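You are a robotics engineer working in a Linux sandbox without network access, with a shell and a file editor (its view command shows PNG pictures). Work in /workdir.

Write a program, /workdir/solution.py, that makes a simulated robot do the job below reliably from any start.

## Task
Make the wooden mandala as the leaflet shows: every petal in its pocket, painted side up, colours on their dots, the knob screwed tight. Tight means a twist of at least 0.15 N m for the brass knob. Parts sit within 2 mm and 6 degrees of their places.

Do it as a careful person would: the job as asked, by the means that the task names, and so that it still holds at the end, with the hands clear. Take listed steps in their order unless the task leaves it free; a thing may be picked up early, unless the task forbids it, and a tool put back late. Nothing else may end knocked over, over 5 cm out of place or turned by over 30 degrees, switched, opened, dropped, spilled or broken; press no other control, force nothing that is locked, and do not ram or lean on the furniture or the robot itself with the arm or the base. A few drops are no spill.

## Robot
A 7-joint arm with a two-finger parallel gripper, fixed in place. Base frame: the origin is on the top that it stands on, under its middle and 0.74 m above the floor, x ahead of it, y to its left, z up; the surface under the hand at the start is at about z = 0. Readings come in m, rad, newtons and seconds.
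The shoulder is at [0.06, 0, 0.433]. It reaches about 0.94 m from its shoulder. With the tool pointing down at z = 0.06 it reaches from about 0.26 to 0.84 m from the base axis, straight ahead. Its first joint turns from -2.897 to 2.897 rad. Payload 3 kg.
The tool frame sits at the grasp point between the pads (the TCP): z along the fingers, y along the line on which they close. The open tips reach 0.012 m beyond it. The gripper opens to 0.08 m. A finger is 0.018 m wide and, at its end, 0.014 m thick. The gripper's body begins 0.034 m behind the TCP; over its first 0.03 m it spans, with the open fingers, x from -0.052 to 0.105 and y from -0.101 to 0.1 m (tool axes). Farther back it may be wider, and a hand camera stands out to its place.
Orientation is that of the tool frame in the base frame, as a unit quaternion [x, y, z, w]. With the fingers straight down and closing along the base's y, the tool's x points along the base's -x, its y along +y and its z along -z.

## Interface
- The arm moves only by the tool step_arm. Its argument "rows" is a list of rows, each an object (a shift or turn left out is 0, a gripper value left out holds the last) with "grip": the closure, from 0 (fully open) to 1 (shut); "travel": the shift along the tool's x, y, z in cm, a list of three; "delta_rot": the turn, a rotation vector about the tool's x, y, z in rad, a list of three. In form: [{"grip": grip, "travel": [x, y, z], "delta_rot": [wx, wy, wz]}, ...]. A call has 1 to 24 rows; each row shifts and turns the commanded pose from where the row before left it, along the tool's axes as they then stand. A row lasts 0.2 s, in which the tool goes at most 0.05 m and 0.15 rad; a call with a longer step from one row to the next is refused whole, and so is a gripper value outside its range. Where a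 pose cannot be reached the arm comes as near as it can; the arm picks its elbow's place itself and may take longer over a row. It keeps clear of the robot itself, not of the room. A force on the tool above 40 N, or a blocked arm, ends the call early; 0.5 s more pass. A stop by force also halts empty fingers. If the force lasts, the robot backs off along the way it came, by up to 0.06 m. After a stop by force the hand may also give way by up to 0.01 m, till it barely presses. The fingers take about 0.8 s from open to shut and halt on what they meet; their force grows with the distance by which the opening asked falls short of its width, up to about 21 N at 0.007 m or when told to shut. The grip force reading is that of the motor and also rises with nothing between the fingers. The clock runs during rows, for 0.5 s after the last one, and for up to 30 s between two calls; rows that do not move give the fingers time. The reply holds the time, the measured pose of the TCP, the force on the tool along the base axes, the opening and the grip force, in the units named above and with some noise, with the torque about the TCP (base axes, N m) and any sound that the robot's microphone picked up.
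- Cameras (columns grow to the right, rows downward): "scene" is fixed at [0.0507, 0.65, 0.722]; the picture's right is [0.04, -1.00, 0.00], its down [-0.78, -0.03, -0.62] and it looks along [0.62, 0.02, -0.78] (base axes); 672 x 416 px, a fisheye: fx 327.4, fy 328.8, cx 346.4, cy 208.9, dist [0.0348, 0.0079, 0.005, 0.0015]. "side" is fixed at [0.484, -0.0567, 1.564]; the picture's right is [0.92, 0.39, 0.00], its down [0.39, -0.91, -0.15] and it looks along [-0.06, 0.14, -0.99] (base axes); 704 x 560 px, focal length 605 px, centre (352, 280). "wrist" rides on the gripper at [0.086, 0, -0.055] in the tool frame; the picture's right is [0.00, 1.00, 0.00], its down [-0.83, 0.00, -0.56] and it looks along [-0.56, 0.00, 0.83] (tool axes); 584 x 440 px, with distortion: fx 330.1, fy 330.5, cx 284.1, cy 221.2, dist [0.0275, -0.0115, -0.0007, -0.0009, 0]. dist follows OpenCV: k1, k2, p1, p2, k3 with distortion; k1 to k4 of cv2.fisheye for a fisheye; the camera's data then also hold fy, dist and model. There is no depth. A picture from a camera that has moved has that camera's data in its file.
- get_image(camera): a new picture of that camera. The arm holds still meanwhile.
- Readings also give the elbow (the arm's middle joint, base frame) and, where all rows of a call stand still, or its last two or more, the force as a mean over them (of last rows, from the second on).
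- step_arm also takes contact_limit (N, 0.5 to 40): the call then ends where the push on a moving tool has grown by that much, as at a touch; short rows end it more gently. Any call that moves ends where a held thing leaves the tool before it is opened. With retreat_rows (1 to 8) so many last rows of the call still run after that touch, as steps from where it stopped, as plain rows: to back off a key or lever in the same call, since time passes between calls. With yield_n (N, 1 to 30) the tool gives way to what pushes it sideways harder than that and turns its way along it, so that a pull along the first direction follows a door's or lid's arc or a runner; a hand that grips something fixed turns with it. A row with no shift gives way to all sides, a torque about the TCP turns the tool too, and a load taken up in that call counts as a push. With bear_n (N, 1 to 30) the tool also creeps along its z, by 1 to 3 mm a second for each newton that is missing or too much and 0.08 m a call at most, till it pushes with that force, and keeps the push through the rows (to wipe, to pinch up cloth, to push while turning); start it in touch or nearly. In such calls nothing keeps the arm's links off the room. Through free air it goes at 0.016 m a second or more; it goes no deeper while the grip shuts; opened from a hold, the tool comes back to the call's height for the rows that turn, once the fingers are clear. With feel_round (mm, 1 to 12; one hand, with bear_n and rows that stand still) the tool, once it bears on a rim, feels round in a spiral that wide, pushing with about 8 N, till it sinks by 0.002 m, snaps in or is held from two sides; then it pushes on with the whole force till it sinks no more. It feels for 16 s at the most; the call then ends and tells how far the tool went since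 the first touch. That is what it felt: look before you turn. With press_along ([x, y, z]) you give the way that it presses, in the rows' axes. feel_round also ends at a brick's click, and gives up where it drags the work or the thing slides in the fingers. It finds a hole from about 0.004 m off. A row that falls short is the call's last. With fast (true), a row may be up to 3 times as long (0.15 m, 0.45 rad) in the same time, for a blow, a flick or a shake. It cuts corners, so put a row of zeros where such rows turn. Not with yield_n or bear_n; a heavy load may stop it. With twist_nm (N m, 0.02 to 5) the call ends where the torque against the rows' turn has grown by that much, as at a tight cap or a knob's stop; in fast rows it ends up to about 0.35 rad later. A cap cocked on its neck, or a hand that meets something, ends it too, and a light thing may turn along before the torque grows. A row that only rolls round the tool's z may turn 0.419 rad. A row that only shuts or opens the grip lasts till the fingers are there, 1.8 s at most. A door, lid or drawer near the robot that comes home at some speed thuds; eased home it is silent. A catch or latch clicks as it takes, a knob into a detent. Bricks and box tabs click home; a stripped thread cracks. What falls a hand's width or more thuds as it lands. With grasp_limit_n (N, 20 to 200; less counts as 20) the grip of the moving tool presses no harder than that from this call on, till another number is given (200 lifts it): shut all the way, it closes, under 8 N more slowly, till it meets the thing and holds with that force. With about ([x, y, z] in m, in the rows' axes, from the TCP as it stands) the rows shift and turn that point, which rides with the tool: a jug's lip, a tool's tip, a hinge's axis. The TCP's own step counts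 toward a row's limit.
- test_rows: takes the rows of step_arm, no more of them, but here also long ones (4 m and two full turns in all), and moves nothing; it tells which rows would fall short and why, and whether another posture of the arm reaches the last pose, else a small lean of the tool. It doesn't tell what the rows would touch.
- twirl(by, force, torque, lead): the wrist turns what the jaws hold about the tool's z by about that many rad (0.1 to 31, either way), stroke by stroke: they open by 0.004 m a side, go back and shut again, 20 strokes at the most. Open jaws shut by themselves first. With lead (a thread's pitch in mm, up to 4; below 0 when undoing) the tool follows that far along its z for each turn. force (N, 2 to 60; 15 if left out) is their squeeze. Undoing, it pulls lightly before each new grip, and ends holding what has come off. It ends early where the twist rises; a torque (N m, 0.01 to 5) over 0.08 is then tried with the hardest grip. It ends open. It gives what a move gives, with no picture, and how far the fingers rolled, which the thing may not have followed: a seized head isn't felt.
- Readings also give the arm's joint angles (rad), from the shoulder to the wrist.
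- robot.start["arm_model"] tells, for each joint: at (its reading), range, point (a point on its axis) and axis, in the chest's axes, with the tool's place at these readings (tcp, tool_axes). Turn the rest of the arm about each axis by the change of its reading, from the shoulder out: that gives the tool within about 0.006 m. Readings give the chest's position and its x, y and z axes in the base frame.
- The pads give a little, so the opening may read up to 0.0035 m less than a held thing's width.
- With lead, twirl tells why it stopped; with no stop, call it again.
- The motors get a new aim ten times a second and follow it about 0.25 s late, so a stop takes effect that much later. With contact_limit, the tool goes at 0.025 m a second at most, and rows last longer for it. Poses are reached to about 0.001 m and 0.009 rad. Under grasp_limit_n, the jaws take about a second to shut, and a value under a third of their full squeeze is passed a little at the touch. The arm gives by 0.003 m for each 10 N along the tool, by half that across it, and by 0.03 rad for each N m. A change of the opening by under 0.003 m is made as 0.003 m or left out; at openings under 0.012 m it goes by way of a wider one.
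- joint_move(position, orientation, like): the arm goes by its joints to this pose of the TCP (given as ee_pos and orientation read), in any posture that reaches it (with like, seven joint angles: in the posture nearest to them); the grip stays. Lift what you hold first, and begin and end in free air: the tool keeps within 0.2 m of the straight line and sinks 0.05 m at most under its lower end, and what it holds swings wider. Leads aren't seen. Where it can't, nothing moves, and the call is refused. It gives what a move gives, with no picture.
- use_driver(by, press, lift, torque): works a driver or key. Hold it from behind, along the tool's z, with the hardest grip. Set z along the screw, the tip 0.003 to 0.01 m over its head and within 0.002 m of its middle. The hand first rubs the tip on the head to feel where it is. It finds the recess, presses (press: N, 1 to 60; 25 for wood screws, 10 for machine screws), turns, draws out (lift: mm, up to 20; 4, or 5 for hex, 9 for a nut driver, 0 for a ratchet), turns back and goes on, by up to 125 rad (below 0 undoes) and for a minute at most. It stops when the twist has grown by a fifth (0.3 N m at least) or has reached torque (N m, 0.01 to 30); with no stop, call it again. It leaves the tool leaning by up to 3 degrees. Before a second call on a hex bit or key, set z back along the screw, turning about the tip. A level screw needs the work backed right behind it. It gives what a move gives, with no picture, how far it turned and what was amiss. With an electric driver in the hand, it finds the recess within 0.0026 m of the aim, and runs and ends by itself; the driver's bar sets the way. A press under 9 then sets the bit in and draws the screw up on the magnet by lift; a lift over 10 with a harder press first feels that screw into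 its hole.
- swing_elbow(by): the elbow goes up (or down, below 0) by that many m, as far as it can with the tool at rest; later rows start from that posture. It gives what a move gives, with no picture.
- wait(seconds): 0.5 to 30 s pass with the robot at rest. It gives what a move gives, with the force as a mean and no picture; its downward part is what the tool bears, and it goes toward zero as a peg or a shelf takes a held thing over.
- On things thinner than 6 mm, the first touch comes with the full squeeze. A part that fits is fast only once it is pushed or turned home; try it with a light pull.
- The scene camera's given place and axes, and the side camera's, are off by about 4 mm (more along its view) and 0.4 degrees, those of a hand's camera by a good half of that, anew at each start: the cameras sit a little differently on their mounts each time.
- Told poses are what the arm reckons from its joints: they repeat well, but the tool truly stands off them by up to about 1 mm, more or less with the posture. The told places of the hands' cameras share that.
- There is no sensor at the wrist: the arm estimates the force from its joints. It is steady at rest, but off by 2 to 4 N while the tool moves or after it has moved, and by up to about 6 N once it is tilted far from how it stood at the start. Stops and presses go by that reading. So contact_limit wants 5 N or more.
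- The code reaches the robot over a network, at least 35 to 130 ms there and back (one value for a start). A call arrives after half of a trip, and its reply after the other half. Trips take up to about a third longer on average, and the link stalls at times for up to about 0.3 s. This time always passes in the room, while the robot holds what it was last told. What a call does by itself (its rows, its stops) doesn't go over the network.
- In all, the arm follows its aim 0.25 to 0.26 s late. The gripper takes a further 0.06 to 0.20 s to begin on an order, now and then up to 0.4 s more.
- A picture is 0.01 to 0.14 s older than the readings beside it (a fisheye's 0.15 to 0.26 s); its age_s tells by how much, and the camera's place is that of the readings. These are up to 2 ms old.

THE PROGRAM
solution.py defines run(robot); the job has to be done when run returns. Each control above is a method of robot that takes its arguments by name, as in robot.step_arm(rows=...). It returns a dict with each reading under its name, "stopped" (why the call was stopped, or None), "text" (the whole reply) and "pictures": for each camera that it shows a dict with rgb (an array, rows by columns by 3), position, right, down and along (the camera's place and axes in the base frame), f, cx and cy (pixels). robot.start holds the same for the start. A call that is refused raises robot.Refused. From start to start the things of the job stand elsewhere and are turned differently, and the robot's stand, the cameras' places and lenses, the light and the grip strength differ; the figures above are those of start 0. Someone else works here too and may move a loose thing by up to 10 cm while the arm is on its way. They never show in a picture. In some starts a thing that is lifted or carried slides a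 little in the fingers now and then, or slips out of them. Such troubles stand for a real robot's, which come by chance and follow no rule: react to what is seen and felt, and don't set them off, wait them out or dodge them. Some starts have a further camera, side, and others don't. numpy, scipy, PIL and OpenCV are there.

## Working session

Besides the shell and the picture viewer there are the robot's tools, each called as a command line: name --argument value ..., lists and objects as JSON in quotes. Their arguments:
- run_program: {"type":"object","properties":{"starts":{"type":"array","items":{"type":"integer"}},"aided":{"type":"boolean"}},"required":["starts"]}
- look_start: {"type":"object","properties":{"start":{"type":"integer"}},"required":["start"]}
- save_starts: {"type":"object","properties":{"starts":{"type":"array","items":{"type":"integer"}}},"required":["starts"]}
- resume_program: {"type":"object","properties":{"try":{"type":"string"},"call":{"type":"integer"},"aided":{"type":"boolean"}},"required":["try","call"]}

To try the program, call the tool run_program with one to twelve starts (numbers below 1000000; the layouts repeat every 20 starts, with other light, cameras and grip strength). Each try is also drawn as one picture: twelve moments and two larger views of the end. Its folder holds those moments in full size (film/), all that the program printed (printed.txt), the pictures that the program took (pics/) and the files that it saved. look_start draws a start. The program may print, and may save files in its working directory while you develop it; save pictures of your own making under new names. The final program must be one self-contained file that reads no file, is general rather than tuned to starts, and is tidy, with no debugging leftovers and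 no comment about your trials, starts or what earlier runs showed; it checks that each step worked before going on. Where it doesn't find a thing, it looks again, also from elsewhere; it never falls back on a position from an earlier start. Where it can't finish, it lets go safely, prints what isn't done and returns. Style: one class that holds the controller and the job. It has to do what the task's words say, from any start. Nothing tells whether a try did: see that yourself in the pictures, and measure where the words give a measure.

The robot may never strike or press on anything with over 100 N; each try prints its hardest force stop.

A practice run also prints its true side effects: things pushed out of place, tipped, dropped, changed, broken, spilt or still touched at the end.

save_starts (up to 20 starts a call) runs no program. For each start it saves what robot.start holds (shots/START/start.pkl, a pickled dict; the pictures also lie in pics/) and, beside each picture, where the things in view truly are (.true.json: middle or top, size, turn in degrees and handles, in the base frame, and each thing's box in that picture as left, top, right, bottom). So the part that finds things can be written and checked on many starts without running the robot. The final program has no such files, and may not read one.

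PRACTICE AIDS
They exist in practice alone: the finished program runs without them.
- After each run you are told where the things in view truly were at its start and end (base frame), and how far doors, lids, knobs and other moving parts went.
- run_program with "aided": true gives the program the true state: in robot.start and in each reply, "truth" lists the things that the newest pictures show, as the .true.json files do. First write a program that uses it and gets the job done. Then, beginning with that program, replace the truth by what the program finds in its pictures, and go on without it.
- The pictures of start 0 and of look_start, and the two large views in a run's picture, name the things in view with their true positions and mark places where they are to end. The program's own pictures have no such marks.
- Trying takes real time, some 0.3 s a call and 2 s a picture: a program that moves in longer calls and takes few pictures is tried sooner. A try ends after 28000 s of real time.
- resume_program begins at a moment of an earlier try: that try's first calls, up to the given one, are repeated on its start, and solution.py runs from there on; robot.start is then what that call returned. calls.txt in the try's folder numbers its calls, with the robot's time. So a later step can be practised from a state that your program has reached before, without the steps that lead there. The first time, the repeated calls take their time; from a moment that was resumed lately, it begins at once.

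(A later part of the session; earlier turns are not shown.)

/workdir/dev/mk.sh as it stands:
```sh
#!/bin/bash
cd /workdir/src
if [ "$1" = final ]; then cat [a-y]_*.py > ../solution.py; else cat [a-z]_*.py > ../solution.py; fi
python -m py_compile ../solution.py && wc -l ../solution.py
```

```bash
cd /workdir; ls runs/047_start606/pics | head -60; ls runs/047_start606/film; grep -n "pic " runs/047_start606/trace.txt | sed -n 15,30p; sed -n 520,987p src/e_job.py
```

```text
000_scene.json
000_scene.png
000_side.json
000_side.png
000_wrist.json
000_wrist.png
003_wrist.json
003_wrist.png
006_wrist.json
006_wrist.png
008_wrist.json
008_wrist.png
011_wrist.json
011_wrist.png
013_wrist.json
013_wrist.png
016_wrist.json
016_wrist.png
018_wrist.json
018_wrist.png
021_wrist.json
021_wrist.png
025_wrist.json
025_wrist.png
027_wrist.json
027_wrist.png
030_wrist.json
030_wrist.png
032_wrist.json
032_wrist.png
035_wrist.json
035_wrist.png
037_wrist.json
037_wrist.png
043_wrist.json
043_wrist.png
063_wrist.json
063_wrist.png
066_wrist.json
066_wrist.png
068_wrist.json
068_wrist.png
072_wrist.json
072_wrist.png
075_wrist.json
075_wrist.png
077_wrist.json
077_wrist.png
081_wrist.json
081_wrist.png
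101_wrist.json
101_wrist.png
105_wrist.json
105_wrist.png
113_wrist.json
113_wrist.png
117_wrist.json
117_wrist.png
125_wrist.json
125_wrist.png
00_0s.png
01_28s.png
02_66s.png
03_88s.png
04_118s.png
05_145s.png
06_212s.png
07_264s.png
08_330s.png
09_409s.png
10_563s.png
11_659s.png
69:    pic 14 call 1034
82:        pic 15 call 1050
94:        pic 16 call 1052
106:        pic 17 call 1054
118:        pic 18 call 1057
130:        pic 19 call 1059
142:        pic 20 call 1061
152:        pic 21 call 1064
168:        pic 22 call 1081
179:      pic 23 call 1084
189:        pic 24 call 1091
201:      pic 25 call 1094
211:        pic 26 call 1101
222:      pic 27 call 1104
232:        pic 28 call 1111
243:      pic 29 call 1114
        sights = [(point, 0.3) for point in self.table_points([(0, 0)] + OVERVIEW + CLOSE_VIEWS)]
        sights += [(point, 0.6) for point in at_height(PLATE_RIM, self.level)]
        blanks = []     # spots where a close look showed nothing
        for _ in range(len(sights) + 36):
            for item in self.loose:
                if item.name == name and not item.exact:
                    item.misses = max(item.misses, 2 * sum(apart(item.pose, blank) < 0.02 for blank in blanks))
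            items = [item for item in self.loose if item.name == name and item.misses < 3]
            if items:
                item = min(items, key=lambda item: (apart(item.pose, self.board) > BOARD_RADIUS, item.misses,
                                                    not item.exact, apart(item.pose, self.tool)))
                if item.exact:
                    return item
                if not self.inspect(item):
                    blanks.append(item.pose)
            elif sights:
                point, slant = sights.pop(0)
                view = self.look_at(point, 0.34, slant, vary=1.0)
                if view is not None:
                    self.note_parts(view, name, True)
            else:
                break
        return None

    def inspect(self, item):
        """Looks closely at a spotted part, to measure it. False if nothing is there."""
        view = self.look_at(item.pose[:3, 3] + 0.01 * UP, 0.19 + 0.03 * item.misses, vary=item.misses)
        if view is not None:
            if self.by_board(item):
                self.track_board(view)
            self.note_parts(view, item.name, self.by_board(item))
        there = any(item is other for other in self.loose)
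        if there and not item.exact:
            self.study(item)
        item.misses += not item.exact
        return there

    def sighting(self, item, view, point):
        """The outline of a part near a point as (view, extents, whole), without parts of like colour; or None."""
        alike = {'yellow', 'knob'} if item.name in ('yellow', 'knob') else {item.name}
        others = ([(seat.name, self.board @ seat.pose) for seat in self.seats if seat.filled]
                  + [(other.name, other.pose) for other in self.loose
                     if other.exact and apart(other.pose, item.pose) > 0.015])
        solids = [carry(pose, KINDS[name].body) for name, pose in others if name in alike]
        if item.name == 'disc':
            solids += [carry(self.board, BOARD_BODY)]
        view = self.behind_things(view)
        patch = patch_extents(covered(view, solids), item.name, point)
        return (view, *patch) if patch and patch[1].sum() >= 8 else None

    def study(self, item):
        """Finds out how a part lies, on whichever side, from its outlines in pictures from several sides."""
        part, point, sightings = KINDS[item.name], item.pose[:3, 3] + 0.012 * UP, []
        for heading in self.rng.uniform(0, 2 * np.pi) + 2.2 * np.arange(4):
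            view = self.look_at(point, 0.2, 0.5, heading + np.array([0, -0.5, 0.5, -1, 1]))
            sighting = view and self.sighting(item, view, point)
            if sighting:
                sightings.append(sighting)
                share, pose = fit_body(part, point, sightings)
                if len(sightings) > 1 and share > 1.3 - 0.22 * len(sightings):
                    break
        else:
            return
        faces = [pose, flipped(part, pose)]
        tops = [(view, face) for view, _, _ in sightings for face in faces
                if face[:3, 2] @ (view.camera[:3, 3] - face[:3, 3]) > 0.08]
        if part is KNOB:
            pose = max(faces, key=lambda face: sum(1 - 3 * shows_bore(view, top) for view, top in tops if top is face))
        else:
            prints = (measure_part(view, item.name, face, 0.004, ASKEW) for view, face in tops)
            likelier = max(faces, key=lambda face: face[:3, 2] @ (0.5 * self.facing * [1, 1, 0] - UP))
            pose = next((face for face in prints if face is not None), likelier)
        item.pose, item.exact = at_rest(part, pose, self.level), True

    def confirm(self, item, view):
        """Measures a loose part again. True if it still lies where it was."""
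        part, view = KINDS[item.name], self.behind_things(view)
        if lean_of(item.pose) < (TUMBLED if part is KNOB else 1.0):
            spread = (0.002, 0.002, 0.0003, 1e-3, 1e-3, 1e-3) if part is KNOB else RESTING
            share, pose = fit_part(view, item.name, item.pose, spread, (8, 4, 2))
            step = offset(item.pose, pose)
            fits = share > 0.72 and not shows_bore(view, pose) if part is KNOB else share > 0.6
            if fits and np.linalg.norm(step[:3]) < 0.004 and np.linalg.norm(step[3:]) < 0.1:
                item.pose = self.settled(view, item.name, pose)
                return True
        if self.tumbled(item):
            sighting = self.sighting(item, view, carry(item.pose, part.centre))
            if sighting and (np.abs(outline_errors(part, item.pose, [sighting])) < 5).mean() > 0.5:
                return True
        item.exact = False
        self.note_parts(view, item.name, self.by_board(item))
        return False

    def track_held(self, view):
        """Measures how the held part sits in the fingers. True if the picture shows it."""
        name, guess = self.held.name, self.tool @ self.held.pose
        spread = (0.002, 0.002, 0.0003, 1e-3, 1e-3, 1e-3) if name == 'knob' else (0.002, 0.002, 0.002, 0.05, 0.05, 0.05)
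        share, pose = fit_part(view, name, guess, spread, (8, 4, 2))
        if share < 0.75 and name != 'knob':
            part = KINDS[name]
            guesses = [search(view, grey, part.art, part.outline, nudge(guess, [0, 0, z, 0, pitch, 0]), 0.02, 0.001,
                              np.linspace(-0.3, 0.3, 7), 3)[1]
                       for z, pitch in ((0, 0), (-0.006, 0), (0, 0.2), (0, -0.2))]
            share, pose = max((fit_part(view, name, guess, ASKEW, (10, 6, 3, 2)) for guess in guesses),
                              key=lambda fit: fit[0])
        if share < (0.35 if name == 'knob' else 0.7):
            return False
        self.held.pose = np.linalg.inv(self.tool) @ pose
        return True

    def sits(self, seat, view):
        """Whether a picture shows a part in its seat, flat and all the way down."""
        home = self.board @ seat.pose
        part = KINDS[seat.name]
        above = [other for other in self.seats if other.filled and other.pose[2, 3] > seat.pose[2, 3]]
        view = covered(self.behind_things(view),
                       [carry(self.board @ other.pose, KINDS[other.name].body) for other in above])
        spread = (2e-4, 2e-4, 0.003, 1e-3, 1e-3, 1e-3) if part is KNOB else (0.002, 0.002, 0.002, 0.05, 0.05, 0.05)
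        share, pose = fit_part(view, seat.name, home, spread, (6, 3, 2))
        step = offset(home, pose)
        return (share > 0.7 and np.linalg.norm(step[:2]) < 0.0018 and abs(step[2]) < 0.0013
                and np.linalg.norm(step[3:5]) < 0.045 and (part.repeats > 1 or abs(step[5]) < 0.07))

    # ------------------------------------------------------------ handling

    def still_holds(self):
        """Whether the part is still between the fingers. If not, it is to be looked for below them."""
        if self.held and self.gap < 0.6 * self.held.gap:
            print(f'A part has left the fingers ({self.held.name}); I will look for it.')
            self.add_loose(self.held.name, self.tool)
            self.held = None
            self.set_gap(min(WIDEST, self.gap + 0.012))
        return self.held is not None

    def grasp(self, plan, item):
        """Shuts the fingers on a part, and tells whether they have it. A tumbled part may settle between them;
        a rough hold on any other is tried first, so that a miss does not send the part far."""
        least = 0.4 * plan.width if lean_of(item.pose) > 0.1 else plan.width - 0.005
        if plan.seat is None and lean_of(item.pose) <= 0.1:
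            self.set_gap(least - 0.003)
        if self.gap > least:
            self.command('step_arm', rows=[{'grip': 1.0}])
        return least < self.gap < plan.width + 0.003

    def pick_up(self, item, plan, lift=True):
        """Takes a part, if it still lies where it was. True once the fingers have it."""
        self.set_gap(plan.opening)
        tool = item.pose @ plan.grip
        if not self.travel(plan.start) or not self.confirm(item, self.look()):
            item.failed.append(tool)
            return False
        tool = item.pose @ plan.grip
        waiting = shifted(tool, plan.rise)
        self.glide(waiting)
        arrived = self.feel_to(shifted(tool, 0.003 * UP)) and self.feel_to(tool)
        if arrived or np.linalg.norm(offset(self.tool, tool)[:3]) < 0.002:
            if self.grasp(plan, item):
                self.loose = [other for other in self.loose if other is not item]
                self.held = SimpleNamespace(name=item.name, gap=self.gap, pose=np.linalg.inv(self.tool) @ item.pose)
                self.held.pose[1, 3] = np.linalg.inv(plan.grip)[1, 3]
            else:
                self.set_gap(plan.opening)
        if self.held is None:
            item.failed.append(tool)
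            item.exact = False
        if lift or self.held is None:
            self.back_out(waiting, 0.003)
        return self.still_holds()

    def let_go(self):
        """Opens the fingers just enough to free the part."""
        self.held = None
        self.set_gap(self.gap + 0.005 + 0.035 * self.gap)

    def free_places(self, near, room=0.085):
        """Poses on bare table where a part is easy to take, the nearest to a pose first."""
        places = [carry(self.table, np.array([x, y, 0]))
                  for x in np.arange(-0.3, 0.1, 0.04) for y in np.arange(-0.44, 0.45, 0.04)]
        places = [flat(*place[:2], self.level) for place in places
                  if 0.3 < np.linalg.norm((place - SHOULDER)[:2]) < 0.68
                  and distance(place + 0.08 * UP, self.walls) > 0.1]
        return sorted((place for place in places if apart(place, self.board) > BOARD_RADIUS + room - 0.015
                       and all(apart(place, item.pose) > room for item in self.loose)),
                      key=lambda place: apart(place, near))

    def lower(self, pose):
        """Lowers the held part by feel onto the table, to a pose below the tool, and leaves it there."""
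        waiting, tool = self.aim, pose @ np.linalg.inv(self.held.pose)
        self.feel_to(shifted(tool, 0.004 * UP))
        self.glide(shifted(tool, -0.001 * UP), 0.001, contact_limit=TOUCH)
        if self.still_holds():
            self.add_loose(self.held.name, self.tool @ self.held.pose)
            self.facing = pose[:3, 2]
            self.rise(0.0005)
            self.let_go()
        self.back_out(waiting, 0.005)

    def put_down(self, pose):
        """Carries the held part to a pose on the table and lays it there. True once the hand is empty."""
        part, grip = KINDS[self.held.name], np.linalg.inv(self.held.pose)
        pose = grounded(part, pose, grip, self.level)
        end = self.stances(shifted(pose, 0.004 * UP), grip, part, self.gap + 0.007, self.things_near(pose), 0.002)
        if end is not None and self.take_stance(end) and self.still_holds():
            self.lower(pose)
        return not self.still_holds()

    def moved_to(self, part, pose, place, spin):
        """A part's pose on the table at a place: turned by spin, and levelled unless it has tumbled."""
        if lean_of(pose) < TUMBLED:
            return place @ flat(0, 0, 0, yaw_of(pose) + spin)
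        turned = pose_of(place[:3, 3], turn(2, spin) @ pose[:3, :3])
        return shifted(turned, (self.level - carry(turned, part.body)[:, 2].min()) * UP)

    def lay_aside(self):
        """Frees the hand of what it holds: onto the nearest bare piece of table, else by feel onto what is below."""
        for place in self.free_places(self.tool)[:12]:
            for spin in (0, 1, -1):
                if not self.still_holds() or self.put_down(
                        self.moved_to(KINDS[self.held.name], self.tool @ self.held.pose, place, spin)):
                    return
        self.lower(grounded(KINDS[self.held.name], self.tool @ self.held.pose, np.linalg.inv(self.held.pose),
                            self.level))

    def seats_for(self, name):
        """The empty seats of a part as (cost, pose, seat); those that are hard to reach are to be filled first."""
        return [(4 * np.linalg.norm((self.board @ seat.pose)[:2, 3] - SHOULDER[:2]) * (name == 'dotted'),
                 self.board @ seat.pose @ flat(0, 0, 0, 2 * np.pi * k / KINDS[name].repeats), seat)
                for seat in self.seats if seat.name == name and not seat.filled for k in range(KINDS[name].repeats)]

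    def plan_roll(self, item):
        """A way to roll a tumbled part over where it lies; or None."""
        part, best = KINDS[item.name], None
        for cost, grip, width, after in rolls(part, item.pose, self.level):
            if best and cost > best.cost - 1.5:
                break
            plan = self.choose_grip(item, [(cost, grip, width)], [(0, after, None)])
            if (plan and (best is None or plan.cost < best.cost)
                    and can_follow(plan.start, tool_at(plan.end), self.walls + self.clutter())):
                best = plan
        return best

    def next_step(self, item, enough=0.0):
        """A way to take a part to its seat or, if it has tumbled, to roll it over; or None."""
        if lean_of(item.pose) < TUMBLED:
            return self.choose_grip(item, grips(KINDS[item.name]), self.seats_for(item.name), enough)
        return self.plan_roll(item)

    def relay(self, item):
        """Moves a part from where its next step cannot be taken to a place where it can."""
        part, tumbled = KINDS[item.name], lean_of(item.pose) >= TUMBLED
        things = self.things_near(item.pose, item)
        ways = [(cost, grip, width) for cost, grip, width in rough_grips(part, item.pose)
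                if self.stances(item.pose, grip, part, width + 0.005, things, 0.003)]
        spots = self.free_places(item.pose, 0.13 if tumbled else 0.085)[:24:3] + self.free_places(item.pose)[1::4]
        for place in spots if ways else []:
            poses = [self.moved_to(part, item.pose, place, k * np.pi / 4)
                     for k in range(8 if tumbled or part.repeats == 1 else 1)]
            others, self.loose = self.loose, [other for other in self.loose if other is not item]
            onward = [(self.next_step(loose_part(item.name, pose), 2.5), pose) for pose in poses]
            self.loose = others
            places = [(0.5 * plan.cost, shifted(pose, 0.002 * UP), None) for plan, pose in onward if plan]
            plan = places and self.choose_grip(item, ways, places)
            if plan:
                if self.pick_up(item, plan):
                    self.put_down(plan.pose)
                return
        item.misses += 1
        item.exact = False
        self.loose = [other for other in self.loose
                      if other.exact or other is item or apart(other.pose, item.pose) > 0.08]

    def turn_over(self, item):
        """Rolls a tumbled part a quarter turn toward lying face up, or brings it to where that can be done."""
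        lean, low = lean_of(item.pose), carry(item.pose, KINDS[item.name].body)[:, 2].min()
        square = abs(lean - np.pi / 2) < 0.25 or lean > (2.3 if item.name == 'knob' else 3.0)
        plan = low < self.level + 0.004 and square and self.plan_roll(item)
        if not plan:
            self.relay(item)
        elif self.pick_up(item, plan) and self.glide(shifted(plan.pose @ plan.grip, plan.fall)) and self.still_holds():
            self.put_down(plan.pose)

    def insert(self, plan):
        """Lowers the held part into its seat. True if it is in; the knob then stands on its stud, still held."""
        seat, home, entry = plan.seat, np.linalg.inv(self.board) @ plan.pose, self.entry(plan.seat)
        if not self.travel(plan.end):
            return False
        blocked = 0
        for x, y in ((0, 0), (0, 0), (0.6, 0), (-0.6, 0), (0, 0.6), (0, -0.6), (1.1, 0), (-1.1, 0)):
            if not self.still_holds():
                return False
            if blocked == 2:
                self.add_loose(seat.name, plan.pose)
                return False
            view = self.look()
            if not self.track_held(view):
                return False
            if not self.track_board(view):
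                self.regain_board()
            if not self.still_holds():
                return False
            pose, grip = self.board @ home @ flat(x / 1000, y / 1000, 0), np.linalg.inv(self.held.pose)
            end = self.stances(shifted(pose, 0.001 * UP), grip, KINDS[seat.name], self.gap + 0.0045,
                               self.things_near(pose), entry + 0.001)
            if end is None:
                return False
            goal = pose @ grip
            waiting = shifted(goal, end.rise)
            if np.linalg.norm(offset(self.tool, waiting) * [10, 10, 10, 1, 1, 1]) > 0.15:
                if not self.take_stance(end):
                    return False
                continue
            if self.glide(waiting) and self.close_in(shifted(goal, (entry + 0.0015) * UP)):
                self.feel_to(shifted(self.aim, (goal[2, 3] + 0.0007 - self.tool[2, 3]) * UP), 0.001)
                short = self.tool[2, 3] - goal[2, 3]
                if self.still_holds() and short < entry + (0.002 if seat.name == 'knob' else -0.0025):
                    if seat.name != 'knob':
                        self.let_go()
                        self.back_out(waiting, entry)
                    return True
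            else:
                blocked += 1
            self.back_out(waiting, 0.003)
        return False

    def over_stud(self, height, spin=0.0):
        """The tool's pose upright over the stud, at its present heading but for a turn by spin."""
        return pose_of(self.board[:3, 3] + height * UP, pointing_down(yaw_of(self.aim) + np.pi - spin))

    def stroke(self, height, angle, squeeze):
        """Turns the knob by an angle, with a squeeze so light that the fingers slip where it is tight.
        False if it is not there."""
        self.command('step_arm', rows=[{'grip': 1.0}], grasp_limit_n=squeeze)
        there = self.gap > KNOB_LEAST
        if there:
            self.glide(self.over_stud(height, angle))
        self.command('step_arm', rows=[{'grip': 1 - KNOB_CLEAR / WIDEST}], grasp_limit_n=200)
        return there

    def regrip(self, height):
        """Brings the open fingers round the knob, wherever it has drawn the board, with room to turn on."""
        self.track_board(self.look())
        self.glide(self.over_stud(height, np.clip(-1.2 - self.joints[6], -2.4, 2.4)))

    def twirl(self, by, torque):
        """Turns the knob by feel, and ends with open fingers. Tells whether it is 'firm', 'free' or 'gone'."""
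        self.command('twirl', by=by, force=20, torque=torque, lead=np.sign(by) * KNOB_PITCH)
        self.aim = self.tool
        state = 'gone' if self.gap < KNOB_LEAST else 'firm' if 'rose to the torque' in self.reading['text'] else 'free'
        self.set_gap(max(self.gap, KNOB_CLEAR))
        return state

    def screw_down(self, seat):
        """Turns the knob, which stands on the stud, till it is down and tight. False if it has left the stud."""
        low, height = seat.pose[2, 3] + tip_depth(0) + 0.004, self.tool[2, 3] - self.level
        self.held = None
        for angle in [np.clip(1.0 - self.joints[6], 0.5, 2.4)] + [2.4] * 14:
            height = max(low, height - angle * KNOB_PITCH / 2000 / np.pi)
            if not self.stroke(height, angle, 20):
                self.rise(LIFT)
                return False
            self.glide(self.over_stud(height, -2.4))
        for attempt in range(3):
            for _ in range(10):
                self.regrip(low)
                state = self.twirl(1.8, KNOB_TORQUE)
                if state != 'free':
                    break
            if state == 'firm':
                self.regrip(low)
                self.stroke(low, 0.45, 25)
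            self.rise(LIFT)
            above = self.joints
            if state == 'gone':
                return False
            if self.verify(seat) and state == 'firm':
                return True
            if attempt == 2 or not self.travel(above):
                break
            self.set_gap(KNOB_CLEAR + 0.01)
            self.glide(self.over_stud(low + 0.03))
            self.feel_to(self.over_stud(low))
            self.twirl(-3.0, 0.4)
        seat.filled = False
        raise RuntimeError('I cannot get the knob down and tight')

    def verify(self, seat):
        """Whether a part is seen to sit in its seat, from where the hand is or else from two other sides."""
        seat.filled = True
        for attempt in range(3):
            view = self.look_at((self.board @ seat.pose)[:3, 3], 0.2, 0.6, vary=2 * attempt) if attempt else self.look()
            if view is not None and not self.track_board(view):
                view = self.regain_board()
            if view is not None and self.sits(seat, view):
                return True
        seat.filled = False
        return False

    def fit(self, name):
        """Brings one part of this name into its seat. True once it is seen to sit there."""
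        for item in self.loose:
            item.misses = min(item.misses, 1)
        for _ in range(14):
            item = self.locate(name)
            if item is None:
                return False
            on_stud = name == 'knob' and apart(item.pose, self.board) < 0.003 and lean_of(item.pose) < 0.15
            if self.tumbled(item) and not on_stud:
                self.turn_over(item)
            elif (plan := self.next_step(item)) is None:
                self.relay(item)
            elif self.pick_up(item, plan, lift=not on_stud):
                if on_stud or self.insert(plan):
                    if self.screw_down(plan.seat) if name == 'knob' else self.verify(plan.seat):
                        return True
                    self.add_loose(name, plan.pose)
                elif self.still_holds():
                    plan.seat.failed.append(plan.grip)
            if self.still_holds():
                self.lay_aside()
        return False

    def review(self):
        """Looks over the seated petals that nothing lies on, and takes what has left its seat for loose again."""
        view = self.look_at(self.board[:3, 3], 0.27, 0.0)
        if view is None or not self.track_board(view):
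            view = self.regain_board()
        names = list(HUES) + ['dotted'] * len(self.missing(['disc']))
        strays = [item.pose for item in self.loose if self.missing([item.name])]
        for seat in self.seats:
            home = self.board @ seat.pose
            if seat.filled and seat.name in names and all(apart(stray, home) > 0.035 for stray in strays):
                if not self.sits(seat, view) and not self.verify(seat):
                    self.add_loose(seat.name, home)

    def missing(self, step):
        """The names of the empty seats that belong to a step of the leaflet."""
        return [name for name in step for seat in self.seats if seat.name == name and not seat.filled]

    def build(self):
        """Gets to know the table, then goes through the leaflet; no step is begun before those ahead of it are done."""
        self.rise(max(0.0, 0.42 - self.tool[2, 3]))
        view, self.board = self.find_board()
        view = self.find_leaflet(view)
        self.calibrate()
        self.measure_leaflet(view, self.table)
        self.survey()
        for _ in range(len(LEAFLET_STEPS) + SPARE_ROUNDS):
            names = next((names for names in map(self.missing, LEAFLET_STEPS) if names), None)
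            if names is None:
                return
            for name in names:
                self.fit(name)
            self.review()

    def run(self):
        try:
            self.build()
        except RuntimeError as trouble:
            print(f'{trouble}.')
        if self.still_holds():
            self.lay_aside()
        self.rise(0.05)
        missing = self.missing(KINDS) if self.seats else list(KINDS)
        print('Not done; still to be fitted: ' + ', '.join(missing) if missing else 'The mandala is done.')


def run(robot):
    Mandala(robot).run()
```

View /workdir/runs/047_start606/film.png

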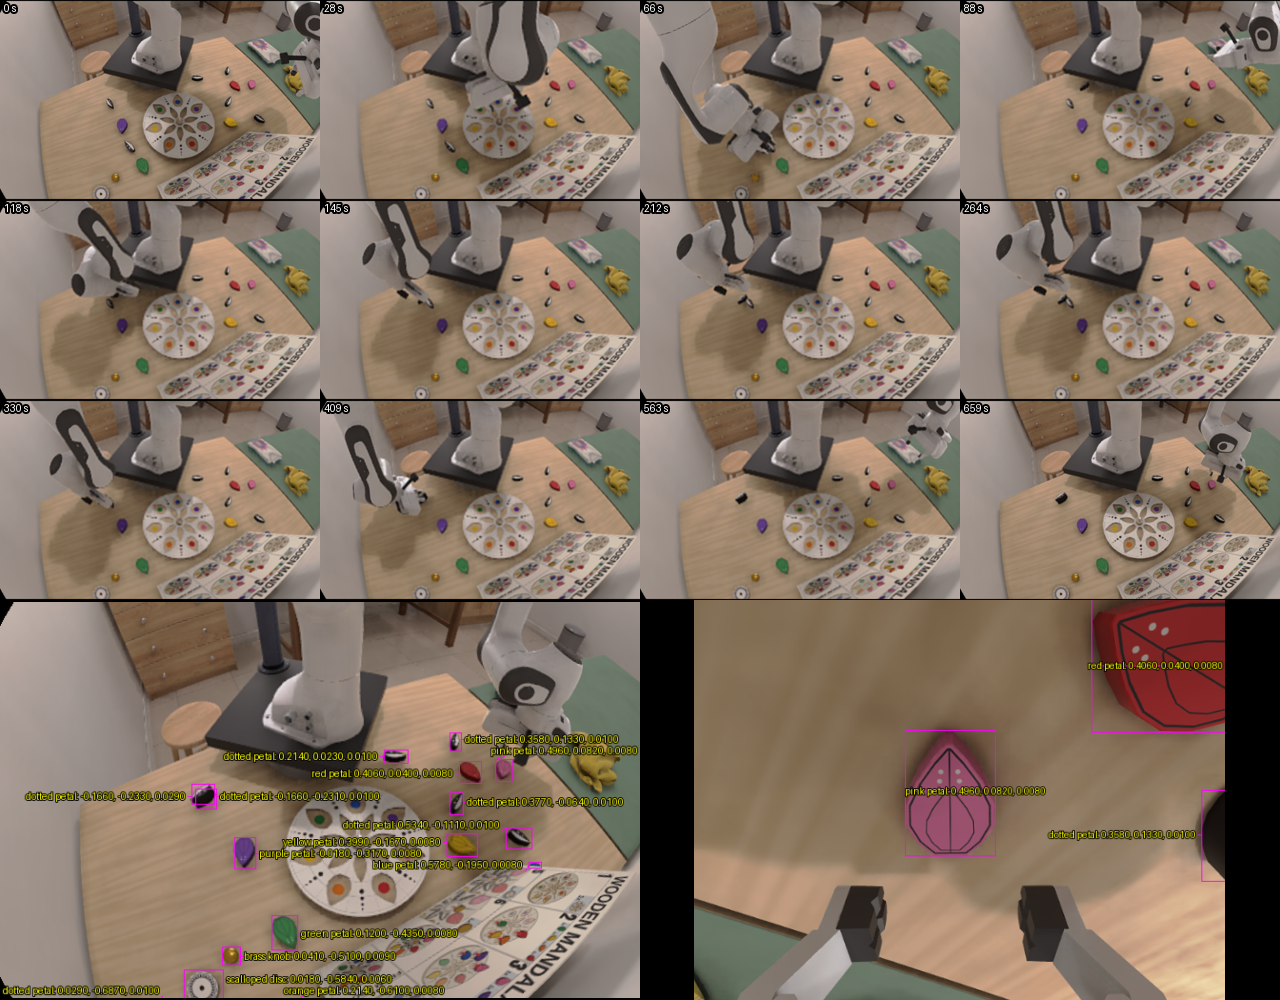

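```bash
cd /workdir; rm -f dev/EXP.py; dev/mk.sh final; awk 'length>120' solution.py | wc -l; grep -n "open(\|pickle\|truth\|_say\|EXP" solution.py; rm -rf dev/src_bak4; cp -r src dev/src_bak4; md5sum solution.py
```

```text
1886 ../solution.py
0
82466687c19f34b81e306dade8c4f7b1  solution.py
```

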